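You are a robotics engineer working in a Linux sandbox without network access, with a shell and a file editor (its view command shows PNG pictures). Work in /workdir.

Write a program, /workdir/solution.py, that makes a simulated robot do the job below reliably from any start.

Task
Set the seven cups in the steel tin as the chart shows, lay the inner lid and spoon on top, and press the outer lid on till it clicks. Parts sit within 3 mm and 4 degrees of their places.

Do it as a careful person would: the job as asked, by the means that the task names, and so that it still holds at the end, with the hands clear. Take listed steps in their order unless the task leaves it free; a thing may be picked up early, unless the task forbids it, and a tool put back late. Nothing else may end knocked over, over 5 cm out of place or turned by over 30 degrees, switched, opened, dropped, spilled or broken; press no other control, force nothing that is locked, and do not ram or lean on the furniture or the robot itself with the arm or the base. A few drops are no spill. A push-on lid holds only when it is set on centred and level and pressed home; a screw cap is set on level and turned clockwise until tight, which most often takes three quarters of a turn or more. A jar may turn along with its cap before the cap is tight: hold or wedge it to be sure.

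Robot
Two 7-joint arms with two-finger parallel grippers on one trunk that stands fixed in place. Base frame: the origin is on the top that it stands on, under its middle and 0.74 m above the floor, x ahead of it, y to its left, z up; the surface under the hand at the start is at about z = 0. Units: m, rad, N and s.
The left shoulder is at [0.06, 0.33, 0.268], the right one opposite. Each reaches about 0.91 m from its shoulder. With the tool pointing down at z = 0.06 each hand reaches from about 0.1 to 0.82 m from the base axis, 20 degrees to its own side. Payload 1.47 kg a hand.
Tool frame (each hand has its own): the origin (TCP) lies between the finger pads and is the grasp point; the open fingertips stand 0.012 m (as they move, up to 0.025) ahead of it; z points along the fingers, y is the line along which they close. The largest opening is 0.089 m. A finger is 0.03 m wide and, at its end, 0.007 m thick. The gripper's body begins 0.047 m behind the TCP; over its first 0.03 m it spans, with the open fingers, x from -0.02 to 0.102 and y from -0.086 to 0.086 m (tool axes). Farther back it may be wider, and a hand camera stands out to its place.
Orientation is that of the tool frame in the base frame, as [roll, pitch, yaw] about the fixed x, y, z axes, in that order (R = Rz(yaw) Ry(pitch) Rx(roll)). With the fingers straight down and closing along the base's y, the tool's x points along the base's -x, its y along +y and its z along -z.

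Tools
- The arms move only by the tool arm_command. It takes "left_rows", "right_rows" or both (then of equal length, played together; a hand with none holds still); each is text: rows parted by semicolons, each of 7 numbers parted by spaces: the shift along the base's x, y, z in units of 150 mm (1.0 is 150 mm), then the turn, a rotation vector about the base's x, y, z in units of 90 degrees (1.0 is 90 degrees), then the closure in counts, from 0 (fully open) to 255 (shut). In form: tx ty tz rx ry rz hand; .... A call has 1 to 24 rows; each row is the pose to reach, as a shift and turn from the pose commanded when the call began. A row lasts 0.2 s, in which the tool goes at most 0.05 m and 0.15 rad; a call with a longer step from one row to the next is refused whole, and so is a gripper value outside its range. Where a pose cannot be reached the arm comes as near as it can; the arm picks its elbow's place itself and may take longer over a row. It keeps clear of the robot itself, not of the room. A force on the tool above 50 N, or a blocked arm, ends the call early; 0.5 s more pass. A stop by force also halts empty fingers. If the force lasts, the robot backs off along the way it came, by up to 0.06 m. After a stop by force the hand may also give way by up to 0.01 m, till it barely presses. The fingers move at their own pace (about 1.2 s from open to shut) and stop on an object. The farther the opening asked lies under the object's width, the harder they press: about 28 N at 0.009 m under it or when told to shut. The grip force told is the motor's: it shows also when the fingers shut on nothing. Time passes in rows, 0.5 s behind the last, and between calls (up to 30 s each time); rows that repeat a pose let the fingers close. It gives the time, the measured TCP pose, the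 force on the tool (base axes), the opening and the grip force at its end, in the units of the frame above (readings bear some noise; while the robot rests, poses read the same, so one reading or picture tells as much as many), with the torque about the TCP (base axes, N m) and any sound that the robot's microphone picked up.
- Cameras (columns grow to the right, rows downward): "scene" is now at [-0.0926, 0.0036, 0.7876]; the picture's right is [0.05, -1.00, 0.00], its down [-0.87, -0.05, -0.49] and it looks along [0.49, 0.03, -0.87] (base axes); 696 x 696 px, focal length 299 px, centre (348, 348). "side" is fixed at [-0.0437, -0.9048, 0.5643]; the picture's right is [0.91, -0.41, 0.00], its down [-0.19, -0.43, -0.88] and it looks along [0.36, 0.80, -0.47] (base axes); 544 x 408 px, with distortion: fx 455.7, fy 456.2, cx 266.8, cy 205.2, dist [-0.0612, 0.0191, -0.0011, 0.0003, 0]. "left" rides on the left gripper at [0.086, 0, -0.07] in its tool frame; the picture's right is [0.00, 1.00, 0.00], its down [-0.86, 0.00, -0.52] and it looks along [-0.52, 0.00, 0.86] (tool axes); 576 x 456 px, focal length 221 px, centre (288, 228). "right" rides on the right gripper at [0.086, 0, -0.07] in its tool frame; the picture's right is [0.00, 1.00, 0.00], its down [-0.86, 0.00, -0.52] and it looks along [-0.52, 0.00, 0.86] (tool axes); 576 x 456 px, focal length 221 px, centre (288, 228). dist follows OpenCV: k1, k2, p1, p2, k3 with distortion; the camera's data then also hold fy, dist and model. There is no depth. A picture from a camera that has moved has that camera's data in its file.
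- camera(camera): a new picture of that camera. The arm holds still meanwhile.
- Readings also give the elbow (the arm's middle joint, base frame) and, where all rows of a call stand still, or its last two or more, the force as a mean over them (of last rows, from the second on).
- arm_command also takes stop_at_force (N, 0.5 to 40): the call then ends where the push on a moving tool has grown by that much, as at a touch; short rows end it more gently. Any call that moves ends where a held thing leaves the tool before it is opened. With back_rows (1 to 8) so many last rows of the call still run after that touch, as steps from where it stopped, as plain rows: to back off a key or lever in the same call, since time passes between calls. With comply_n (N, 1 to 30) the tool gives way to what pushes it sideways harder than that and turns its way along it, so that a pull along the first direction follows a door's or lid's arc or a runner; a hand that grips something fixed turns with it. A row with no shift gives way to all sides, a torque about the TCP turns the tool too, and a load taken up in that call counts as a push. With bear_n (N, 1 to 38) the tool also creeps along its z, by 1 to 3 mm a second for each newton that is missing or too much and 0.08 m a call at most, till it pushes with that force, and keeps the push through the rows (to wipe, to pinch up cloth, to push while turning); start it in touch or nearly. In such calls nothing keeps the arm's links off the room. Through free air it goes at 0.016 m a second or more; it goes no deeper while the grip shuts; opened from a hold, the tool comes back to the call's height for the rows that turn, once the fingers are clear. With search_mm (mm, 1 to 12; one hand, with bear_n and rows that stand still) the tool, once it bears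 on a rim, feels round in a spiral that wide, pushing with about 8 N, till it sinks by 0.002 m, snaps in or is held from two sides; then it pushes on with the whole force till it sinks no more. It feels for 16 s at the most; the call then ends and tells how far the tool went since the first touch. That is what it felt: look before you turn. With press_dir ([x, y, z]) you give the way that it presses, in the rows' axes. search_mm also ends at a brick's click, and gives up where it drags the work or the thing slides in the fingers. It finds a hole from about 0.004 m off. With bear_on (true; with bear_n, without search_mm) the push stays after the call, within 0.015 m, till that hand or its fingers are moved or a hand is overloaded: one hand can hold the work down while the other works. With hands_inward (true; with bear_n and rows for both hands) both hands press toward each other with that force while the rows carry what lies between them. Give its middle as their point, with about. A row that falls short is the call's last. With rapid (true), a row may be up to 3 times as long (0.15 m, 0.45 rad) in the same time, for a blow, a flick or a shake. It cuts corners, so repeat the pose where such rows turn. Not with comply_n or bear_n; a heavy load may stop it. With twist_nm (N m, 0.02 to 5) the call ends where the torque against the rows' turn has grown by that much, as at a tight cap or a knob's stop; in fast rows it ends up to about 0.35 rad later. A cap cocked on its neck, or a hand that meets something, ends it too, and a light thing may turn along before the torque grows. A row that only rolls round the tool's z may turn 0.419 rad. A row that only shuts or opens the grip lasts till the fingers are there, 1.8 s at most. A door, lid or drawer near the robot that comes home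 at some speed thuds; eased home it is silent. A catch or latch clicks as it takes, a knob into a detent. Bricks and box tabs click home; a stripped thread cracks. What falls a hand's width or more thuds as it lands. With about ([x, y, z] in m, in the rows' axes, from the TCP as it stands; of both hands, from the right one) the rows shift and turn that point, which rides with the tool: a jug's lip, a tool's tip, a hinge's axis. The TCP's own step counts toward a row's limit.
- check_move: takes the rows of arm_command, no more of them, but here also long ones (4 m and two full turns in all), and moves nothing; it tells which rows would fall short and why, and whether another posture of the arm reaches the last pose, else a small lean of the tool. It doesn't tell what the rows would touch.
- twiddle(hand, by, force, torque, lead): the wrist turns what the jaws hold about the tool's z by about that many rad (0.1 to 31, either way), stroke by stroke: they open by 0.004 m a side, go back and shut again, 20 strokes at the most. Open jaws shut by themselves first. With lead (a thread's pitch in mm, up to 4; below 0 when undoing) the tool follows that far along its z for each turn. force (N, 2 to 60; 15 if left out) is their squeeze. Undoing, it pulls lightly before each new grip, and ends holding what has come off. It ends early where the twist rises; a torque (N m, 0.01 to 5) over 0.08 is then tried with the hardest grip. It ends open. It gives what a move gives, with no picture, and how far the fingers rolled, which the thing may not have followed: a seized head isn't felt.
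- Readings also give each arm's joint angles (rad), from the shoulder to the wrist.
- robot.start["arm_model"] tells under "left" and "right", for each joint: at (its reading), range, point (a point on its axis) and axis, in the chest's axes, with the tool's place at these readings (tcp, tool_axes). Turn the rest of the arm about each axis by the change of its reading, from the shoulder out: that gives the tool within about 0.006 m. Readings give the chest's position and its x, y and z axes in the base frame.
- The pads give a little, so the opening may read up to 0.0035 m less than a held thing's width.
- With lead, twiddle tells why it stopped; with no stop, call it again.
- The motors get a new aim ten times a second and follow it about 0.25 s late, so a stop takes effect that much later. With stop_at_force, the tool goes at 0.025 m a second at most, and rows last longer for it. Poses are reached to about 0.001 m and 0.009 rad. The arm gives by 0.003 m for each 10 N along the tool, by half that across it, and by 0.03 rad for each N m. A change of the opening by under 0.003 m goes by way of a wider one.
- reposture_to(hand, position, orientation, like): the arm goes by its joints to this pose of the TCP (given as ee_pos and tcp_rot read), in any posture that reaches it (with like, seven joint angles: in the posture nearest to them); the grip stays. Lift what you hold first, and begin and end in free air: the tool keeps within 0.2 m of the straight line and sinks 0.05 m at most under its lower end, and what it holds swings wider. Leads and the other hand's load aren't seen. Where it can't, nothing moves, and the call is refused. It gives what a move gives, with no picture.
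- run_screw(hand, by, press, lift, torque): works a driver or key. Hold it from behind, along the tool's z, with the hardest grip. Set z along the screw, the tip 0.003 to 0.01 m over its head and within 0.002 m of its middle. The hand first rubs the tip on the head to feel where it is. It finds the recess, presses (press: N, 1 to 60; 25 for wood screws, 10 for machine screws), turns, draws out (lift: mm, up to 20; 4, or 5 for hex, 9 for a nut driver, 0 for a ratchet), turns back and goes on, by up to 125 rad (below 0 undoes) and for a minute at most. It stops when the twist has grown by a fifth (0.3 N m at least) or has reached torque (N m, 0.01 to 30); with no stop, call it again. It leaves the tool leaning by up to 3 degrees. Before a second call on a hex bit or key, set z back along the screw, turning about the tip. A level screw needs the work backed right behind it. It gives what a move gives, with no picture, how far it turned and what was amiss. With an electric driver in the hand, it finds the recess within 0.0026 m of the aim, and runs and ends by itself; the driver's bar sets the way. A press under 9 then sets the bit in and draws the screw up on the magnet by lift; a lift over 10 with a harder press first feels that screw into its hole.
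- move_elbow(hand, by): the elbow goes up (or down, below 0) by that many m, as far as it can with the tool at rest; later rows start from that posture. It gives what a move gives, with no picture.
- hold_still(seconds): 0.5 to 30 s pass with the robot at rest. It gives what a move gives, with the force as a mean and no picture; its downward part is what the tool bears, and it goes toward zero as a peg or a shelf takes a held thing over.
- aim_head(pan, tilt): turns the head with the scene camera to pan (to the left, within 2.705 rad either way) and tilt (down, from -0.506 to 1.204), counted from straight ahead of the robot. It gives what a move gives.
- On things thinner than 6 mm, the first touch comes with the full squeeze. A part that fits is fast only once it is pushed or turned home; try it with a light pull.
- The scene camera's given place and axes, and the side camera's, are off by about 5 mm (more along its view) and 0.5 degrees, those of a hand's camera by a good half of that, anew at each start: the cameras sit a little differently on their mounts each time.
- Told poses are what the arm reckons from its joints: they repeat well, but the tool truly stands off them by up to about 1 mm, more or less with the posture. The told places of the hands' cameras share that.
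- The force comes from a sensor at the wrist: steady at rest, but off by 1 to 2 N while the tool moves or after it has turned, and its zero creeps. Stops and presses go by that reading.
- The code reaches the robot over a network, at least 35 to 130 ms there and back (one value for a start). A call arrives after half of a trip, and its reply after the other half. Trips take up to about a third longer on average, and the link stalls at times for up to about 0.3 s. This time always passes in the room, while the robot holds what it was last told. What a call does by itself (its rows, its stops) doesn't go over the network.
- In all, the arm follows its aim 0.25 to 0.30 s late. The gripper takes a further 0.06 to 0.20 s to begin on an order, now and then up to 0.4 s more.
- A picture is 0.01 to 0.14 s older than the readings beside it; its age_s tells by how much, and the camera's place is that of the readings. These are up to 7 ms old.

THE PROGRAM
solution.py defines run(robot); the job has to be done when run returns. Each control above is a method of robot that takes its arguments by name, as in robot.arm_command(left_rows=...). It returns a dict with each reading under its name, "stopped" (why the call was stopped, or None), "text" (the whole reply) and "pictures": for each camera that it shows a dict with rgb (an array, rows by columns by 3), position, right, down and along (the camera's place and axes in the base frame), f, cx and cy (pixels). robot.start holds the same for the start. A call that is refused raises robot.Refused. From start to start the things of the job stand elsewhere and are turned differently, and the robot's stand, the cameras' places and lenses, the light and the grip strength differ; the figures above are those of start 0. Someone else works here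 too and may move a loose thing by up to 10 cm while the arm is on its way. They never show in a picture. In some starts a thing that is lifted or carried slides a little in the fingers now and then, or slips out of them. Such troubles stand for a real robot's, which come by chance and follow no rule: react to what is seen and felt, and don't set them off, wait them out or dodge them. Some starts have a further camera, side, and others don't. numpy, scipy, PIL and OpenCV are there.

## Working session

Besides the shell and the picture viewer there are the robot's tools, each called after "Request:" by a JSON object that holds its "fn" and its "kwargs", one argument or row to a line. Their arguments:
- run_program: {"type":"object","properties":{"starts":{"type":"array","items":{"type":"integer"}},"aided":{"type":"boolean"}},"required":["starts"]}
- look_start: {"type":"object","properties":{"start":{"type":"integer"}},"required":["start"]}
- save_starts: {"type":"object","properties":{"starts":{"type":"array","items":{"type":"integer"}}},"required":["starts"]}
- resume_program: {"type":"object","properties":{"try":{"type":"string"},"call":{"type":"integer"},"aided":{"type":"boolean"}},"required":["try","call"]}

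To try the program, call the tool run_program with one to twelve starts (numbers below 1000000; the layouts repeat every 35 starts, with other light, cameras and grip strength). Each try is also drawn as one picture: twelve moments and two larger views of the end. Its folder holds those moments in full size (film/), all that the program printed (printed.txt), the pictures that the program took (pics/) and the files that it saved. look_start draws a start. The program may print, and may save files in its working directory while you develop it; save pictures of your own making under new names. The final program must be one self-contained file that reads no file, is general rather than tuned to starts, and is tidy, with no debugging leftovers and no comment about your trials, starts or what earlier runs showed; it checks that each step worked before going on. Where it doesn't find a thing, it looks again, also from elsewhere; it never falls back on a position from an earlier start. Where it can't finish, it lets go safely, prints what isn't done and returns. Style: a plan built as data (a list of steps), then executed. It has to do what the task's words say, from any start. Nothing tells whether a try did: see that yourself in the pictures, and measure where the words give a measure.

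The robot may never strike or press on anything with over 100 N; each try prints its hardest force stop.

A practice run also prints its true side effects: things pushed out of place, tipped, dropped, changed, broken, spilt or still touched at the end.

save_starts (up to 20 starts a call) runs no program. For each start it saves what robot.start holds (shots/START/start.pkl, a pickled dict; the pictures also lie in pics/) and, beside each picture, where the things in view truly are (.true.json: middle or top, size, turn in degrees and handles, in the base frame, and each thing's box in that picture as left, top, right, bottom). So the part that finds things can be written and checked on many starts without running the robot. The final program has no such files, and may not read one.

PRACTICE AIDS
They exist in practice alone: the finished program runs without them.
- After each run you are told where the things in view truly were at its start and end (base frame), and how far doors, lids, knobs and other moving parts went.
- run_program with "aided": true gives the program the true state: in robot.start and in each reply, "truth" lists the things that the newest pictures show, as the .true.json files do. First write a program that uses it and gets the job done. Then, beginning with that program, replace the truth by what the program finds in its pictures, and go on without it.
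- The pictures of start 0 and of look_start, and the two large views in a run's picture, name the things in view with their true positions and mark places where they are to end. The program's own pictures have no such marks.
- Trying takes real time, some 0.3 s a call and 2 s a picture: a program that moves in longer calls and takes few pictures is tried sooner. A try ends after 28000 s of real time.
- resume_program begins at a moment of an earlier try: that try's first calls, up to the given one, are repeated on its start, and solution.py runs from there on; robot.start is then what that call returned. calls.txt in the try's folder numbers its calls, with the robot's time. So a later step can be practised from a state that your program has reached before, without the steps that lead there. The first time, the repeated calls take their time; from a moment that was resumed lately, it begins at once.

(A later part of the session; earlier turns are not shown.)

```bash
cd /workdir/dev; wc -l src/*.py; cat src/1_head.py src/2_geom.py
```

```text
   96 src/1_head.py
  227 src/2_geom.py
  364 src/3_vision.py
  110 src/4_rig.py
  167 src/5_scout.py
  360 src/6_job.py
 1324 total
"""Pack the spice tin: seven cups as the chart shows, inner lid, spoon, outer lid.

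Lengths are in metres and angles in radians, in the base frame. A pose of a hand
is (x, y, z, yaw, lean): yaw is the direction in which its camera sticks out, and
a positive lean tips the wrist that way, so that the fingers always close level.
"""
from collections import Counter
from contextlib import suppress
from dataclasses import dataclass, replace
from itertools import islice, product

import cv2
import numpy as np
from scipy.ndimage import gaussian_filter1d, maximum_filter, maximum_filter1d, median_filter
from scipy.optimize import least_squares, linear_sum_assignment
from scipy.spatial import Delaunay
from scipy.spatial.transform import Rotation


# ---------------------------------------------------------------- the kit

@dataclass(frozen=True)
class Shape:
    radius: float         # of the whole outline
    edge: float           # radius of the circle by which a camera finds it
    rim: float            # height of that circle above the part's foot
    top: float            # height of the whole part
    width: float = 0.0    # between the fingers
    hold: float = 0.0     # height of the TCP above the foot while it is held


CUP = Shape(radius=0.0285, edge=0.0284, rim=0.0355, top=0.036, width=0.057, hold=0.038)
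SPICES = ("turmeric", "chili", "coriander", "mustard", "cardamom", "cumin", "salt")
SHAPES = {
    "tin": Shape(radius=0.0925, edge=0.0915, rim=0.0623, top=0.063),
    "inner lid": Shape(radius=0.0875, edge=0.0878, rim=0.0056, top=0.019, width=0.0215, hold=0.0323),
    "outer lid": Shape(radius=0.097, edge=0.0935, rim=0.0126, top=0.035, width=0.030, hold=0.0394),
    "spoon": Shape(radius=0.0135, edge=0.0135, rim=0.013, top=0.013, width=0.027, hold=0.028),
    **dict.fromkeys(SPICES, CUP),
    "salt": replace(CUP, rim=0.0363),   # against white, only the very top of the rim shows
}
BRIM_HOLD = 0.0496      # a cup that goes in next to others is held by its brim
SPOON_LENGTH = 0.0585   # from the middle of the bowl to the end of the handle
RING = 0.0595           # from the middle of the tin to the middle of an outer cup
BOARD_LEAN = np.radians(30)


@dataclass
class Step:
    part: str
    offset: tuple         # its place from the tin's middle: up and left on the chart
    height: float         # of its foot in that place
    hold: float


@dataclass
class Load:
    """A part in the fingers."""
    part: str
    hold: float           # height of the TCP above its foot
    grasp: np.ndarray = None    # its foot in the tool frame
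    turn: float = 0.0     # from the hand's yaw to the spoon's handle


@dataclass
class Stand:
    """Something that stands at the back: a board, a carton or the wall."""
    foot: np.ndarray      # middle of its front edge on the table
    back: float           # direction from the front to the back
    length: float
    height: float
    lean: float = 0.0


@dataclass
class Move:
    """A way to carry a part. picks and puts list (cost, pose), the best first."""
    hand: str
    hold: float
    picks: list
    puts: list
    spot: np.ndarray = None     # a stop on the table, where the part cannot go straight to its place
    then: "Move" = None         # the move that goes on from there

    @property
    def cost(self):
        return sum(ways[0][0] for ways in (self.picks, self.puts) if ways) + (self.then.cost + 1 if self.then else 0)


class Setback(Exception):
    """A step has not worked as it should."""


class Blocked(Setback):
    """The arm could not go where it was meant to."""


# ---------------------------------------------------------------- arm geometry

BASES = {"left": np.array([0.06, 0.33]), "right": np.array([0.06, -0.33])}
OTHER = {"left": "right", "right": "left"}
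SHOULDER_Z, UPPER_ARM, FOREARM, WRIST_OFFSET, HAND = 0.268, 0.2977, 0.3512, 0.076, 0.247
WIDE_OPEN = 0.0888
HOVER_Z = 0.14          # of an empty hand on its way
CARRY_Z = 0.075         # of a held part's foot on its way


def wrap(angle):
    return (angle + np.pi) % (2 * np.pi) - np.pi


def unit(angle):
    return np.stack([np.cos(angle), np.sin(angle)], -1)


def lifted(xy, z):
    return np.insert(xy, 2, z, axis=-1)


def tool_axes(poses):
    yaw, lean = poses[..., 3], poses[..., 4]
    c, s, cl, sl = np.cos(yaw), np.sin(yaw), np.cos(lean), np.sin(lean)
    rows = [[c * cl, s, -c * sl], [s * cl, -c, -s * sl], [-sl, 0 * c, -cl]]
    return np.stack([np.stack(row, -1) for row in rows], -2)


def at_height(poses, z):
    result = poses.copy()
    result[..., 2] = z
    return result


def to_polar(hand, poses):
    """(reach, bearing, z, roll, lean) about the arm's own base."""
    x, y = np.moveaxis(poses[..., :2] - BASES[hand], -1, 0)
    bearing = np.arctan2(y, x)
    roll = wrap(poses[..., 3] - bearing)
    return np.stack([np.hypot(x, y), bearing, poses[..., 2], roll, poses[..., 4]], -1)


def from_polar(hand, polar):
    reach, bearing, z, roll, lean = np.moveaxis(np.asarray(polar, float), -1, 0)
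    x, y = np.moveaxis(BASES[hand] + reach[..., None] * unit(bearing), -1, 0)
    return np.stack([x, y, z, bearing + roll, lean], -1)


def line(start, goal, pace):
    """Poses on the straight way to the goal, pace apart at most."""
    change = np.r_[goal[:3] - start[:3], wrap(goal[3:] - start[3:])]
    rows = max(np.linalg.norm(change[:3]) / pace, np.linalg.norm(change[3:]) / 0.1)
    return start + change * np.linspace(0, 1, int(rows) + 2)[1:, None]


def sweep(hand, stations):
    """Poses on the way round the arm's base through these polar stations."""
    legs = []
    for a, b in zip(stations, stations[1:]):
        d = b - a
        rows = max(np.linalg.norm([d[0], d[1] * max(a[0], b[0]), d[2]]) / 0.035,
                   np.hypot(d[1] + d[3], d[4]) / 0.125)
        legs.append(a + d * np.linspace(0, 1, int(rows) + 2)[1:, None])
    return from_polar(hand, np.vstack(legs))


def wrist_place(hand, poses):
    """Reach, bearing and height of the wrist from the shoulder."""
    wrist = poses[..., :3] - HAND * tool_axes(poses)[..., 2] - np.r_[BASES[hand], SHOULDER_Z]
    x, y, z = np.moveaxis(wrist, -1, 0)
    return np.hypot(x, y), np.arctan2(y, x), z


def in_reach(hand, poses):
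    reach, _, z = wrist_place(hand, poses)
    return (reach > 0.222) & (np.hypot(reach - WRIST_OFFSET, z) < 0.637)


def arm_angles(hand, poses):
    """Bearing, upper arm's lean and elbow's bend, with the elbow straight up."""
    reach, bearing, z = wrist_place(hand, poses)
    span = np.clip(np.hypot(reach - WRIST_OFFSET, z), 0.06, 0.648)
    at_shoulder = np.arccos((UPPER_ARM**2 + span**2 - FOREARM**2) / (2 * UPPER_ARM * span))
    bend = np.arccos((span**2 - UPPER_ARM**2 - FOREARM**2) / (2 * UPPER_ARM * FOREARM))
    return bearing, np.arctan2(reach - WRIST_OFFSET, z) - at_shoulder, bend


def easy_posture(hand, pose):
    """Joint angles without any twist in the arm, for an upright hand."""
    bearing, lean, bend = arm_angles(hand, pose)
    shoulder, elbow = lean - 0.177, bend + 0.4
    sign = -1 if hand == "left" else 1
    return np.array([sign * bearing, shoulder, 0, elbow, 0, np.pi - shoulder - elbow,
                     sign * wrap(bearing - pose[3])])


def hand_balls(opening):
    """Balls (x, y, z, radius) in the tool frame that cover the hand and the wrist."""
    half = opening / 2
    balls = [(0.092, 0, -0.08, 0.024), (0.06, 0, -0.105, 0.012), (-0.045, 0, -0.1, 0.028),
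             (0, 0, -0.17, 0.045), (0, 0, -0.24, 0.055)]
    for side in (-1, 1):
        balls += [(x, side * (half + 0.0035), z, 0.005)
                  for x, z in product((-0.011, 0, 0.011), (0.017, 0.003))]
        balls += [(0, side * (half + out), z, radius) for out, z, radius in (
            (0.008, 0.002, 0.007), (0.008, -0.02, 0.013), (0.022, -0.036, 0.012), (0.035, -0.055, 0.013))]
        balls += [(0, side * 0.028, -0.075, 0.032), (0, side * 0.02, -0.12, 0.04)]
    return np.array(balls)


def hand_at(poses, opening):
    """Middles and radii of those balls for a hand at these poses."""
    balls = hand_balls(opening)
    return poses[..., None, :3] + balls[:, :3] @ np.swapaxes(tool_axes(poses), -1, -2), balls[:, 3]


def grip_poses(part, foot, hold, yaws, lean):
    """Poses that hold an upright part; a leaning hand turns about the ends of its pads."""
    poses = np.array([(*foot, yaw, lean) for yaw in yaws])
    poses[:, 2] += hold - 0.018 + (0 if part in SPICES else 0.014 * abs(np.sin(lean)))
    poses[:, :3] -= 0.018 * tool_axes(poses)[..., 2]
    return poses


def room_for(part):
    return SPOON_LENGTH if part == "spoon" else SHAPES[part].radius


class Table:
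    """What is known to stand on the table, and how near a hand comes to it."""

    def __init__(self):
        self.feet = {}          # part -> middle of its foot (the spoon's: of its bowl)
        self.doubts = {}        # part -> how far off that may be
        self.spoon_yaw = 0.0    # from the bowl to the handle
        self.stands = []
        self.used = list(BASES.values())    # all places at which something has stood

    def put(self, part, foot, doubt, yaw=None):
        self.feet[part], self.doubts[part] = foot, doubt
        self.used.append(foot[:2])
        if part == "spoon" and yaw is not None:
            self.spoon_yaw = yaw

    def taken(self, part, foot):
        """Whether another part is known to stand where this one would."""
        return any(np.linalg.norm((foot - there)[:2]) < 0.6 * (SHAPES[part].radius + SHAPES[other].radius)
                   for other, there in self.feet.items() if other != part)

    def drums(self, but):
        """(x, y, inner radius, outer radius, top) of everything that is round."""
        drums = [(0, 0, -1, 0.058, 0.13), (-0.09, 0, -1, 0.06, 0.9)]
        for base in BASES.values():
            drums += [(*base, -1, 0.064, 0.02), (*base, -1, 0.052, 0.33), (*base - (0.075, 0), -1, 0.03, 0.05)]
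        for part, (x, y, z) in self.feet.items():
            shape = SHAPES[part]
            if part in but:
                continue
            drums.append((x, y, shape.radius - 0.002 if part == "tin" else -1, shape.radius, z + shape.rim))
            if part == "spoon":
                drums += [(*((x, y) + along * unit(self.spoon_yaw)), -1, 0.009, z + shape.top)
                          for along in (0.02, 0.035, 0.05)]
            elif shape.top > shape.rim:
                drums.append((x, y, -1, shape.width / 2, z + shape.top))
        return drums

    def distance(self, points, but=()):
        xy, z = points[..., :2], points[..., 2]
        least = np.full(z.shape, np.inf)
        for x, y, inner, outer, top in self.drums(but):
            radius = np.hypot(xy[..., 0] - x, xy[..., 1] - y)
            least = np.minimum(least, np.maximum(np.maximum(radius - outer, inner - radius), z - top))
        for stand in self.stands:
            behind = (xy - stand.foot) @ unit(stand.back)
            beside = np.abs((xy - stand.foot) @ unit(stand.back + np.pi / 2)) - stand.length / 2
            before = z * np.sin(stand.lean) - behind * np.cos(stand.lean)
            least = np.minimum(least, np.maximum(np.maximum(before, beside), z - stand.height))
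        return least

    def clearance(self, hand, poses, opening, but=(), load=None):
        """For each pose, the least gap round the hand, the elbow and a load."""
        points, radii = hand_at(poses, opening)
        gap = (self.distance(points, but) - radii).min(-1)
        bearing, lean, _ = arm_angles(hand, poses)
        elbow = np.concatenate([BASES[hand] + UPPER_ARM * np.sin(lean)[..., None] * unit(bearing),
                                SHOULDER_Z + UPPER_ARM * np.cos(lean)[..., None]], -1)
        gap = np.minimum(gap, self.distance(elbow, but) - 0.075)
        if load:
            ring = lifted(room_for(load.part) * unit(np.arange(16) * np.pi / 8), -load.hold)
            gap = np.minimum(gap, self.distance(poses[..., None, :3] + ring, but).min(-1))
        return gap

    def clear_paths(self, hand, start, goal, opening, load=None):
        """Paths that keep off everything, the shortest first."""
        def gaps(poses):
            return self.clearance(hand, poses, opening, [load.part] if load else [], load)

        def detour(via):
            (reach, _), bearing, lift = via
            place = BASES[hand] + reach * unit(bearing)
            return np.linalg.norm(place - start[:2]) + np.linalg.norm(place - goal[:2]) + 3 * lift

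        a, b = to_polar(hand, start), to_polar(hand, goal)
        reaches = ((0.25, 0), (0.33, 0), (0.42, 0), a[[0, 4]], b[[0, 4]])
        ways = [[a, b]]
        for (reach, lean), bearing, lift in sorted(product(reaches, np.arange(-1.5, 1.6, 0.3), (0, 0.08)), key=detour):
            z = max(a[2], b[2]) + lift
            turning = [np.array([reach, bearing, z, end[3], lean]) for end in (a, b)]
            ways.append([a, at_height(a, z), *turning, at_height(b, z), b] if lift else [a, *turning, b])
        needed = min(0.009, gaps(np.array([start, goal])).min() - 0.003)
        for path in (sweep(hand, way) for way in ways):
            if in_reach(hand, path[2:]).all() and gaps(path).min() > needed:
                yield path

    def free_spots(self, part, near):
        """Places between the things on the table with room for the part, the nearest first."""
        grid = np.array(list(product(np.arange(0, 0.7, 0.025), np.arange(-0.7, 0.7, 0.025), [-0.05])))
        grid = grid[Delaunay(self.used).find_simplex(grid[:, :2]) >= 0]
        shunned = [((0, 0), 0.18), *((base, 0.24) for base in BASES.values())]
        shunned += [(self.feet["tin"][:2], 0.1)] if "tin" in self.feet else []
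        for middle, least in shunned:
            grid = grid[np.linalg.norm(grid[:, :2] - middle, axis=1) > least]
        spots = grid[self.distance(grid, [part]) > room_for(part) + 0.025] * [1, 1, 0]
        return sorted(spots, key=lambda spot: np.linalg.norm(spot[:2] - near[:2]))
```

```bash
cd /workdir/dev; cat src/4_rig.py src/5_scout.py
```

```text
# ---------------------------------------------------------------- the robot

class Rig:
    """The arms and cameras, commanded in poses."""

    def __init__(self, robot):
        self.robot = robot
        self.state = robot.start
        self.opening = dict.fromkeys(BASES, WIDE_OPEN)
        self.mounts = dict.fromkeys(("scene", *BASES), np.zeros(6))

    def call(self, control, **arguments):
        try:
            self.state = control(**arguments)
        except self.robot.Refused as refusal:
            raise Blocked(str(refusal)) from None

    def frame(self, hand):
        axes = Rotation.from_euler("xyz", self.state[f"{hand}_tcp_rot"]).as_matrix()
        return np.array(self.state[f"{hand}_ee_pos"]), axes

    def pose(self, hand):
        position, axes = self.frame(hand)
        return np.r_[position, np.arctan2(axes[0, 1], -axes[1, 1]), np.arcsin(-axes[2, 0])]

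    def width(self, hand):
        return self.state[f"{hand}_gripper_width"]

    def rows(self, hand, path):
        position, axes = self.frame(hand)
        turns = Rotation.from_matrix(tool_axes(path) @ axes.T).as_rotvec()
        for k in range(1, len(turns)):
            if np.linalg.norm(turns[k] - turns[k - 1]) > np.pi:
                turns[k] *= 1 - 2 * np.pi / np.linalg.norm(turns[k])
        closure = round(255 * (1 - self.opening[hand] / WIDE_OPEN))
        rows = np.c_[(path[:, :3] - position) / 0.15, turns / (np.pi / 2)]
        text = "; ".join(" ".join(f"{v:.5f}" for v in row) + f" {closure}" for row in rows)
        return {f"{hand}_rows": text}

    def can_follow(self, hand, path, then=None):
        rows = path[np.unique(np.linspace(0, len(path) - 1, 22).round().astype(int))]
        if then is not None:
            rows = np.vstack([rows, then, path[-1]])
        try:
            return "fall short" not in self.robot.check_move(**self.rows(hand, rows))["text"]
        except self.robot.Refused:
            return False

    def command(self, hand, path, **options):
        """Play the path; give the reason if it was stopped."""
        for first in range(0, len(path), 24):
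            self.call(self.robot.arm_command, **self.rows(hand, path[first:first + 24]), **options)
            if self.state["stopped"] or self.miss(hand, path[:first + 24][-1]) > 0.02:
                break
        return self.state["stopped"]

    def miss(self, hand, pose):
        return np.linalg.norm(self.pose(hand)[:3] - pose[:3])

    def follow(self, hand, path):
        stopped = self.command(hand, path)
        if not stopped and 0.005 < self.miss(hand, path[-1]) < 0.02:
            stopped = self.command(hand, line(self.pose(hand), path[-1], 0.01))
        if stopped:
            raise Setback(stopped)
        if self.miss(hand, path[-1]) > 0.005:
            raise Blocked(f"the {hand} hand fell short")

    def move(self, hand, goal, pace=0.025):
        self.follow(hand, line(self.pose(hand), goal, pace))

    def feel(self, hand, goal):
        """Go slowly towards the goal; tell whether a touch ended the move."""
        return bool(self.command(hand, line(self.pose(hand), goal, 0.003), stop_at_force=3))

    def stay(self, hand, rows=1, **options):
        still = f"0 0 0 0 0 0 {round(255 * (1 - self.opening[hand] / WIDE_OPEN))}"
        self.call(self.robot.arm_command, **{f"{hand}_rows": "; ".join([still] * rows)}, **options)

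    def set_opening(self, hand, opening):
        self.opening[hand] = opening
        self.stay(hand)

    def untwist(self, hand, pose):
        """Go to a nearby pose by the joints, into the easy posture."""
        orientation = Rotation.from_matrix(tool_axes(pose)).as_euler("xyz")
        self.call(self.robot.reposture_to, hand=hand, position=pose[:3].tolist(),
                  orientation=orientation.tolist(), like=easy_posture(hand, pose).tolist())

    def balls(self):
        """Middles and radii of balls that cover the robot, to tell what it hides from a camera."""
        links = [((0, 0, 0.03), (0, 0, 0.1), 0.05), ((0.035, 0, 0.12), (-0.09, 0, 0.3), 0.035)]
        hands = []
        for hand, base in BASES.items():
            position, axes = self.frame(hand)
            joints = [lifted(base, SHOULDER_Z), self.state[f"{hand}_elbow"], position - HAND * axes[:, 2]]
            plugs = lifted(base - (0.085, 0), 0.03)
            links += [(lifted(base, 0.03), plugs, 0.03), (lifted(base, 0.04), joints[0], 0.055),
                      (*joints[:2], 0.07), (*joints[1:], 0.07)]
            hands.append(hand_at(self.pose(hand), self.width(hand)))
        arms = [(np.linspace(a, b, 12), np.full(12, radius)) for a, b, radius in links]
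        return [np.concatenate(parts) for parts in zip(*arms, *hands)]

    def view(self, reply, camera):
        return View(reply["pictures"][camera], self.mounts[camera], self.balls())

    def look(self, camera):
        self.call(self.robot.hold_still, seconds=0.5)
        return self.view(self.robot.camera(camera=camera), camera)


# ---------------------------------------------------------------- getting about and looking

PARKING = {"left": ((0.46, 1.3, 0.24), (0.46, 1.9, 0.24), (0.3, 1.9, 0.24), (0.26, 0, 0.36), (0.26, -0.35, 0.36)),
           "right": ((0.46, -2.0, 0.24), (0.34, -2.0, 0.24), (0.3, -1.2, 0.24), (0.26, 0, 0.36), (0.26, 0.35, 0.36))}
LOOKOUTS = [(hand, (reach, bearing * (1 if hand == "right" else -1), 0.25, roll, 0))
            for reach, roll in ((0.3, 0), (0.45, 0), (0.3, 1.6)) for hand in ("right", "left")
            for bearing in (-0.5, 0.3, 1.1, 1.8, -1.3)]


class Scout:
    """Moves the hands through free air and keeps track of what stands where."""

    def __init__(self, robot):
        self.rig = Rig(robot)
        self.table = Table()
        self.hand = "right"     # the working hand
        self.parked = set()
        self.load = None
        self.packed = []        # the parts that are in their places
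        self.up = 0.0           # direction in the tin that is up on the chart
        self.chart = None
        self.overviews = []

    def route(self, hand, goal, then=None):
        """A clear way to the goal that the arm can follow (and on to then), or None."""
        opening = self.rig.opening[hand] or self.rig.width(hand)
        paths = self.table.clear_paths(hand, self.rig.pose(hand), goal, opening, self.load)
        return next((path for path in islice(paths, 3) if self.rig.can_follow(hand, path, then)), None)

    def travel(self, hand, goal):
        path = self.route(hand, goal)
        if path is None:
            raise Blocked(f"no clear way for the {hand} hand")
        self.parked.discard(hand)
        self.rig.follow(hand, path)

    def visit(self, hand, polar):
        """Go to this polar pose if there is ample room; tell whether the hand is there."""
        goal = from_polar(hand, polar)
        try:
            if self.table.clearance(hand, goal, WIDE_OPEN) > 0.025:
                self.travel(hand, goal)
                return True
        except Blocked:
            pass
        return False

    def park(self, hand):
        if hand in self.parked:
            return
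        if not any(self.visit(hand, (*place, 0, 0)) for place in PARKING[hand]):
            raise Setback(f"no room to park the {hand} hand")
        self.rig.untwist(hand, self.rig.pose(hand))
        self.parked.add(hand)

    def work_with(self, hand):
        self.park(OTHER[hand])
        self.hand = hand

    def rise(self, z):
        pose = self.rig.pose(self.hand)
        if pose[2] < z:
            self.rig.move(self.hand, at_height(pose, z), 0.015)

    def note(self, view):
        """Take in where the loose parts stand in this view, and which have gone."""
        table = self.table
        loose = set(SHAPES) - set(self.packed) - {self.load and self.load.part}
        for part in loose & set(table.feet):
            shape, foot = SHAPES[part], table.feet[part]
            if view.doubt(foot) < shape.edge and view.shows_mat_at(foot + (0, 0, shape.rim), shape.edge):
                del table.feet[part]
        for sighting in find_parts(view):
            part, foot, doubt = sighting.part, sighting.foot, view.doubt(sighting.foot)
            if part in loose and not table.taken(part, foot):
                loose.remove(part)
                if (part not in table.feet or doubt < table.doubts[part]
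                        or np.linalg.norm(foot - table.feet[part]) > 2 * doubt):
                    table.put(part, foot, doubt, sighting.yaw)

    def measure(self, view, part):
        """Make the part's place exact from a near view. It is forgotten if it does not show there."""
        foot, yaw, shows = self.table.feet.pop(part, None), None, False
        if foot is not None and part == "spoon":
            foot, yaw, share = fit_spoon(view, foot, self.table.spoon_yaw, height_known=True)
            shows = share > 0.7
        elif foot is not None and part == "inner lid" and foot[2] > 0:
            foot, share = find_knob(view, foot)
            shows = share > 0.88
        elif foot is not None:
            shape = SHAPES[part]
            rim = find_rim(view, part, foot + (0, 0, shape.rim), shape.edge, 0.009, 0.001)
            foot = rim.middle - (0, 0, shape.rim)
            shows = rim.share > 0.4 and (part not in SPICES or cup_spice(view, rim.middle) == part)
        if not shows:
            raise Setback(f"the {part} does not show where it should")
        self.table.put(part, foot, 0.001, yaw)

    def overview(self, view):
        """Take in a wide view: the parts, what stands at the back, and the chart."""
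        self.note(view)
        if self.chart is None or len(self.overviews) < 8:
            self.overviews.append(view)
            self.up, self.table.stands = find_stands(self.overviews)
            self.chart = read_chart(self.overviews, self.table.stands)

    def search(self, found):
        """Look from ever other places till found() holds; tell whether it does."""
        for hand, polar in LOOKOUTS:
            if found():
                return True
            self.work_with(hand)
            if self.visit(hand, polar):
                self.overview(self.rig.look(hand))
                self.overview(self.rig.look("scene"))
        return found()

    def draw_in(self):
        """Bring both hands up and back, and the arms into their easy postures."""
        for hand in BASES:
            polar = to_polar(hand, self.rig.pose(hand))
            polar[[0, 2]] = min(polar[0], 0.32), 0.3
            self.rig.move(hand, from_polar(hand, polar))
        for hand in BASES:
            bearing = to_polar(hand, self.rig.pose(hand))[1]
            self.rig.untwist(hand, from_polar(hand, [0.3, bearing, 0.3, 0, 0]))

    def calibrate(self, hand):
        """Find how the hand's camera sits, by turning the hand above the tin; tell whether that worked."""
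        tin = SHAPES["tin"]
        self.work_with(hand)
        reach, bearing, *_ = to_polar(hand, np.r_[self.table.feet["tin"], 0, 0])
        views = [self.rig.look(hand) for roll in (-2.1, -0.7, 0.7, 2.1)
                 if self.visit(hand, (np.clip(reach, 0.235, 0.68), bearing, HOVER_Z + 0.01, roll, 0))]
        for view in views:
            self.note(view)
        if len(views) < 2 or "tin" not in self.table.feet:
            return False
        middle = self.table.feet["tin"][:2]
        for reach, stretch in ((0.016, 0.005), (0.004, 0.002)):
            rims = [find_rim(view, "tin", lifted(middle, tin.rim), tin.edge, reach, stretch) for view in views]
            mount, middle, misfit = fit_mount(views, rims)
        if min(rim.share for rim in rims) < 0.5 or misfit > 0.4:
            return False
        self.rig.mounts[hand] = mount
        self.table.put("tin", lifted(middle, 0), 0.001)
        return True

    def survey(self):
        """Find all the parts, read the chart and calibrate the hands' cameras."""
        self.overviews = [self.rig.view(self.rig.robot.start, camera) for camera in BASES]
        self.overview(self.rig.view(self.rig.robot.start, "scene"))
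        self.draw_in()
        self.overview(self.rig.look("scene"))
        for hand in BASES:
            self.park(hand)
            self.overview(self.rig.look(hand))
        self.overview(self.rig.look("scene"))
        for hand in BASES:
            if not any(self.search(lambda: "tin" in self.table.feet) and self.calibrate(hand) for _ in range(3)):
                raise Setback(f"the {hand} camera could not be checked against the tin")
        self.overview(self.rig.look("scene"))
        if not self.search(lambda: self.chart and len(self.table.feet) == len(SHAPES)):
            missing = set(SHAPES) - set(self.table.feet) or ["chart"]
            raise Setback("not found: " + ", ".join(missing))
```

```bash
cd /workdir/dev; cat src/6_job.py
```

```text
# ---------------------------------------------------------------- the job

ALL_YAWS = np.radians(np.arange(0, 360, 7.5))
LEANS = (0, 0.15, -0.15, 0.3, -0.3, 0.45, -0.45, 0.6, -0.6, 0.75)
SPOON_TURNS = np.array([0, 0.25, -0.25, 0.5, -0.5])
SLACK = 0.018           # how much wider than a part the fingers come down round it
TIGHT_SLACK = 0.007     # the same inside the tin
TRIES = 7               # for each step


def opening_for(part, foot):
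    return SHAPES[part].width + (TIGHT_SLACK if foot[2] > 0 else SLACK)


class Job(Scout):
    """Carries the parts to their places."""

    def __init__(self, robot):
        super().__init__(robot)
        self.blocked = Counter()    # (hand, part, lean) -> how often that went wrong
        self.done = []              # the steps that are done

    # -- choosing hand and grip

    def place_of(self, step):
        axes = unit(np.array([self.up, self.up + np.pi / 2]))
        return lifted(self.table.feet["tin"][:2] + step.offset @ axes, step.height)

    def holds(self, hand, part, foot, hold, yaws, lean, extra=0.0):
        """(cost, pose) of the ways to hold the part at that place, the best first."""
        poses = grip_poses(part, foot, hold, yaws, lean)
        approach = np.stack([at_height(poses, z) for z in np.linspace(poses[0, 2], HOVER_Z, 6)])
        opening = opening_for(part, foot)
        gap = self.table.clearance(hand, approach, opening, [part, *self.packed]).min(0)
        points, radii = hand_at(poses, opening)
        other_arm = (np.linalg.norm(points[..., :2] - BASES[OTHER[hand]], axis=-1) - radii).min(-1)
        reach, _, _, roll, _ = to_polar(hand, poses).T
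        usable = in_reach(hand, approach).all(0) & (gap > 0.002) & (np.abs(roll) < 2.65)
        cost = (extra + self.blocked[hand, part, lean] + abs(lean) + reach + 0.02 * roll**4
                + 40 * np.clip(0.15 - other_arm, 0, None)
                + 60 * np.clip(0.02 - gap, 0, None) + 400 * np.clip(0.008 - gap, 0, None))
        return [(cost[k], poses[k]) for k in np.argsort(cost) if usable[k]]

    def final_moves(self, step):
        """Moves that end in the part's place; picks is empty where it has to be fetched first."""
        part, foot, place = step.part, self.table.feet[step.part], self.place_of(step)
        if part == "spoon":     # its handle stays on the camera's side of the fingers
            yaws = [([self.table.spoon_yaw + turn], [self.up - np.pi / 2 + turn], 2 * abs(turn)) for turn in SPOON_TURNS]
        elif any(step.offset):  # the fingers close along the ring
            along_ring = self.up + np.arctan2(*step.offset[::-1]) + np.array([0, np.pi])
            yaws = [(along_ring if foot[2] > 0 else ALL_YAWS, along_ring, 0)]
        else:
            yaws = [(ALL_YAWS, ALL_YAWS, 0)]
        for hand, lean, (pick_yaws, put_yaws, extra) in product(BASES, LEANS[:3], yaws):
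            puts = self.holds(hand, part, place, step.hold, put_yaws, lean,
                              extra + 15 * abs(lean) + 0.3 * (hand != self.hand))
            if puts:
                yield Move(hand, step.hold, self.holds(hand, part, foot, step.hold, pick_yaws, lean), puts)

    def relay_moves(self, part, finals):
        """Moves to free spots from which a final move can go on, with a leaning hand if need be."""
        hold, foot = SHAPES[part].hold, self.table.feet[part]
        free = self.table.free_spots(part, foot)
        yaws = [(ALL_YAWS, ALL_YAWS[::3])]
        if part == "spoon":
            yaws = [(self.table.spoon_yaw + flip + SPOON_TURNS, self.up - np.pi / 2 + flip + SPOON_TURNS)
                    for flip in (0, np.pi)]
        for hand, lean, (pick_yaws, put_yaws) in product(BASES, LEANS, yaws):
            picks = self.holds(hand, part, foot, hold, pick_yaws, lean)
            for last in BASES if picks else ():
                near = (spot for spot in free if max(np.linalg.norm(spot[:2] - BASES[arm]) for arm in (hand, last)) < 0.62)
                for spot in islice(near, 0, 9, 4):
                    puts = self.holds(hand, part, spot, hold, put_yaws, lean)
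                    yield from (Move(hand, hold, picks, puts, spot, Move(last, final.hold, [], final.puts))
                                for final in finals if puts and final.hand == last)

    def moves(self, step):
        """All moves for a step, the safest first."""
        finals = list(self.final_moves(step))
        direct = sorted((move for move in finals if move.picks), key=lambda move: move.cost)
        yield from (move for move in direct if move.cost < 2.2)
        yield from sorted([*direct, *self.relay_moves(step.part, finals)], key=lambda move: move.cost)

    def reachable(self, hand, ways):
        """Whether the arm can come to one of these poses; ways is cut down till that is its first."""
        self.work_with(hand)
        while ways and self.route(hand, at_height(ways[0][1], HOVER_Z), ways[0][1]) is None:
            ways[:] = [way for way in ways if abs(wrap(way[1][3] - ways[0][1][3])) > 0.35]
        return bool(ways)

    def choose(self, step):
        for move in self.moves(step):
            needs = [(move.then.hand, move.then.puts)] if move.then else []
            needs += [(move.hand, move.puts), (move.hand, move.picks)]
            if all(ways for _, ways in needs) and all(self.reachable(*need) for need in needs):
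                ends = [at_height(ways[0][1], CARRY_Z + move.hold) for ways in (move.picks, move.puts)]
                carries = self.table.clear_paths(move.hand, *ends, SHAPES[step.part].width, Load(step.part, move.hold))
                if next(carries, None) is not None:
                    return move
        raise Setback(f"no hand can take the {step.part} to its place")

    # -- handling

    def grip_at(self, part, hold, planned, turn):
        """The planned grip, moved to where the part is now known to stand."""
        foot = self.table.feet[part]
        yaw = self.table.spoon_yaw - turn if part == "spoon" else planned[3]
        ways = self.holds(self.hand, part, foot, hold, [yaw], planned[4])
        if not ways or np.linalg.norm((ways[0][1] - planned)[:2]) > 0.03 or abs(wrap(yaw - planned[3])) > 0.35:
            raise Setback(f"the {part} needs another grip where it stands")
        return ways[0][1]

    def pick(self, part, hold, planned):
        hand, rig, shape = self.hand, self.rig, SHAPES[part]
        rig.opening[hand] = opening_for(part, self.table.feet[part])
        turn = self.table.spoon_yaw - planned[3]
        self.travel(hand, at_height(planned, HOVER_Z))
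        view = rig.look(hand)
        self.note(view)
        self.measure(view, part)
        grip = self.grip_at(part, hold, planned, turn)
        above = min(self.table.feet[part][2] + shape.top + 0.04, HOVER_Z - 0.02)
        rig.move(hand, at_height(grip, above + 0.02), 0.02)
        rig.move(hand, at_height(grip, above), 0.01)
        self.measure(rig.look(hand), part)
        if rig.feel(hand, self.grip_at(part, hold, grip, turn)):
            raise Blocked(f"the fingers met something beside the {part}")
        rig.set_opening(hand, 0)
        if abs(rig.width(hand) - shape.width) > 0.004:
            raise Setback(f"the fingers did not close on the {part}")
        position, axes = rig.frame(hand)
        self.load = Load(part, hold, (self.table.feet[part] - position) @ axes * (1, 0, 1), turn)
        if abs(planned[4]) < 0.2:
            self.held(rig.look(hand), self.table.feet[part][2])
        rig.move(hand, rig.pose(hand) + [0, 0, 0.01, 0, 0], 0.005)
        self.rise(CARRY_Z + hold)
        self.check_grip()

    def check_grip(self):
        if self.rig.width(self.hand) < SHAPES[self.load.part].width - 0.008:
            raise Setback(f"the {self.load.part} has slipped out")

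    def held(self, view, height=None):
        """Foot and yaw of the load, which may have slid; height is that of its foot if it stands."""
        self.check_grip()
        load, shape = self.load, SHAPES[self.load.part]
        (position, axes), hand_yaw = self.rig.frame(self.hand), self.rig.pose(self.hand)[3]
        guess, yaw = position + axes @ load.grasp, hand_yaw + load.turn
        if height is not None:
            guess[2] = height
        if load.part == "spoon":
            foot, yaw, share = fit_spoon(view, guess, yaw, height is not None)
        else:
            stretch = 0.1 * shape.edge if height is None else 0.001
            rim = find_rim(view, load.part, guess + (0, 0, shape.rim), shape.edge, 0.011, stretch)
            foot, share = rim.middle - (0, 0, shape.rim), rim.share
            nearer = (view.position - rim.middle) * (1 - shape.edge / rim.radius)
            if height is None and (np.linalg.norm(foot - guess) > 0.0007 or np.linalg.norm(nearer) > 0.003):
                foot += nearer
        if share < 0.5:
            raise Setback(f"the {load.part} sits askew in the fingers")
        load.grasp, load.turn = (foot - position) @ axes, yaw - hand_yaw
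        return foot, yaw

    def release(self, foot):
        part, pose = self.load.part, self.rig.pose(self.hand)
        if not self.rig.state.get("heard"):
            self.rig.move(self.hand, pose + [0, 0, 0.001, 0, 0])
        self.rig.set_opening(self.hand, SHAPES[part].width + TIGHT_SLACK)
        self.table.put(part, foot, 0.02, pose[3] + self.load.turn)
        self.load = None
        self.rise(HOVER_Z)

    def set_down(self, pose, spot):
        """Stand the load on the table."""
        hand, rig, part = self.hand, self.rig, self.load.part
        self.travel(hand, at_height(pose, CARRY_Z + self.load.hold))
        rig.move(hand, at_height(pose, pose[2] + 0.05))
        self.check_grip()
        rig.feel(hand, pose - [0, 0, 0.015, 0, 0])
        self.check_grip()
        self.release(spot)
        self.note(rig.look(hand))

    def aim(self, step, lean):
        """The pose at the present height that has the load right over its place, and the load's height."""
        view = self.rig.look(self.hand)
        foot, yaw = self.held(view)
        if "lid" not in step.part:
            self.measure(view, "tin")
        pose = self.rig.pose(self.hand)
        pose[:2] += (self.place_of(step) - foot)[:2]
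        if step.part == "spoon":
            pose[3] += wrap(self.up - np.pi / 2 - yaw)
        pose[4] = lean
        return pose, foot[2]

    def lower(self, step, pose):
        """Bring the load to its place and down till it touches."""
        hand, rig = self.hand, self.rig
        self.travel(hand, at_height(pose, CARRY_Z + step.hold))
        for _ in range(4):
            pose, height = self.aim(step, pose[4])
            miss = np.linalg.norm(pose[:2] - rig.pose(hand)[:2])
            rig.move(hand, pose)
            if miss < 0.003:
                break
        entry = SHAPES["tin"].top + 0.004 if "lid" in step.part else 0.048
        for _ in range(3):
            if rig.feel(hand, at_height(pose, pose[2] - height + entry)):
                break
            pose, height = self.aim(step, pose[4])
            rig.move(hand, pose - [0, 0, 0.002, 0, 0])
            touched = rig.feel(hand, at_height(pose, pose[2] - height + step.height - 0.008))
            self.check_grip()
            gap = rig.pose(hand)[2] - (pose[2] - height) - step.height
            if touched and -0.005 < gap < (0.013 if step.hold == BRIM_HOLD else 0.004):
                return
            self.rise(pose[2] - height + entry + 0.005)
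        raise Setback(f"the {step.part} did not go down into its place")

    def press_home(self):
        for options in ({}, {"search_mm": 4}):
            self.rig.stay(self.hand, rows=8, bear_n=30, **options)
            if self.rig.state.get("heard"):
                return
        raise Setback("the outer lid did not click")

    def in_place(self, step):
        """Whether the part, as last measured, lies well enough in its place."""
        foot, place = self.table.feet[step.part], self.place_of(step)
        if step.part == "spoon":
            turn = wrap(self.table.spoon_yaw - self.up + np.pi / 2)
            if abs(turn) > 0.045 or np.linalg.norm(foot - place + lifted(0.0225 * turn * unit(self.up), 0)) > 0.002:
                return False
        hemmed_in = step.hold == BRIM_HOLD or "lid" in step.part
        return np.linalg.norm(foot - place) < (0.005 if hemmed_in else 0.0022)

    def carry(self, step):
        """Take the part to its place or, where that takes two moves, to a spot on the way."""
        move = self.choose(step)
        (_, pick), (_, put) = move.picks[0], move.puts[0]
        if move.spot is None and "lid" in step.part:    # the lid will hide the tin
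            self.travel(self.hand, at_height(put, HOVER_Z))
            self.measure(self.rig.look(self.hand), "tin")
        try:
            self.pick(step.part, move.hold, pick)
            if move.spot is not None:
                return self.set_down(put, move.spot)
            if "tin" not in self.table.feet:
                raise Setback("the tin has gone")
            self.lower(step, put)
        except Blocked:
            self.blocked[move.hand, step.part, pick[4]] += 1
            raise
        if step.part == "outer lid":
            self.press_home()
            self.packed.append(step.part)
        self.release(self.place_of(step))
        view = self.rig.look(self.hand)
        if step.part != "outer lid":
            self.measure(view, "tin")
        self.measure(view, step.part)

    # -- setbacks

    def let_go(self):
        """Get the hand up and empty; what it holds is stood on the table."""
        hand, rig, load = self.hand, self.rig, self.load
        if load and rig.width(hand) > SHAPES[load.part].width - 0.008 and rig.opening[hand] == 0:
            self.rise(CARRY_Z + load.hold)
            pose = rig.pose(hand)
            for spot in [*self.table.free_spots(load.part, pose)[:24:3], self.table.feet[load.part]]:
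                ways = self.holds(hand, load.part, spot, load.hold, ALL_YAWS, pose[4])
                if self.reachable(hand, ways):
                    return self.set_down(ways[0][1], spot)
            raise Setback(f"nowhere to stand the {load.part}")
        if load:
            del self.table.feet[load.part]
            self.load = None
        if rig.opening[hand] == 0:
            rig.set_opening(hand, min(rig.width(hand) + TIGHT_SLACK, WIDE_OPEN))
        self.rise(HOVER_Z)

    def look_in_tin(self, step):
        """Look whether the part has come to lie in the tin."""
        for hand, roll in product((self.hand, OTHER[self.hand]), (0, 1.5)):
            reach, bearing, *_ = to_polar(hand, np.r_[self.table.feet["tin"], 0, 0])
            self.work_with(hand)
            if step.part in self.table.feet or not self.visit(hand, (max(reach, 0.235), bearing, HOVER_Z, roll, 0)):
                continue
            view = self.rig.look(hand)
            for sighting in find_in_tin(view, step.part, self.table.feet["tin"], step.height):
                self.table.put(step.part, sighting.foot, 0.01, sighting.yaw)
                with suppress(Setback):
                    return self.measure(view, step.part)

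    def recover(self, step):
        """Empty the hand, and find the part and the tin again."""
        feet = self.table.feet
        self.let_go()
        self.note(self.rig.look(self.hand))
        self.note(self.rig.look("scene"))
        if step.part not in feet and self.search(lambda: "tin" in feet):
            self.look_in_tin(step)
        self.search(lambda: step.part in feet and "tin" in feet)

    def pack(self, step):
        """Do one step, trying again after setbacks; tell whether the part is in its place."""
        feet, upset = self.table.feet, False
        for _ in range(TRIES):
            try:
                if upset or not {step.part, "tin"} <= set(feet):
                    self.recover(step)
                    upset = False
                if not {step.part, "tin"} <= set(feet):
                    return False
                for done in self.done:
                    feet[done.part] = self.place_of(done)
                if step.part == "outer lid" or not self.in_place(step):
                    self.carry(step)
                if self.in_place(step):
                    self.packed.append(step.part)
                    self.done.append(step)
                    return True
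            except Setback as setback:
                print(f"{step.part}: {setback}")
                upset = True
            if step.part in self.packed:
                return True
        return False


def make_plan(chart):
    """The steps in the leaflet's order. chart lists the middle cup, then the ring anticlockwise from the top."""
    plan = [Step(chart[0], (0, 0), 0.004, CUP.hold)]
    for k in (0, 2, 4, 1, 3, 5):
        plan.append(Step(chart[1 + k], tuple(RING * unit(k * np.pi / 3)), 0.004, BRIM_HOLD if k % 2 else CUP.hold))
    return plan + [Step("inner lid", (0, 0), 0.040, SHAPES["inner lid"].hold),
                   Step("spoon", (-0.049, 0.0225), 0.043, SHAPES["spoon"].hold),
                   Step("outer lid", (0, 0), 0.053, SHAPES["outer lid"].hold)]


def run(robot):
    job = Job(robot)
    try:
        job.survey()
    except Setback as setback:
        print(f"Nothing is packed: {setback}")
        return
    plan = make_plan(job.chart)
    while plan and job.pack(plan[0]):
        plan.pop(0)
    with suppress(Setback):
        job.let_go()
        job.park(job.hand)
    if plan:
        print("Not done:", ", ".join(step.part for step in plan))
```

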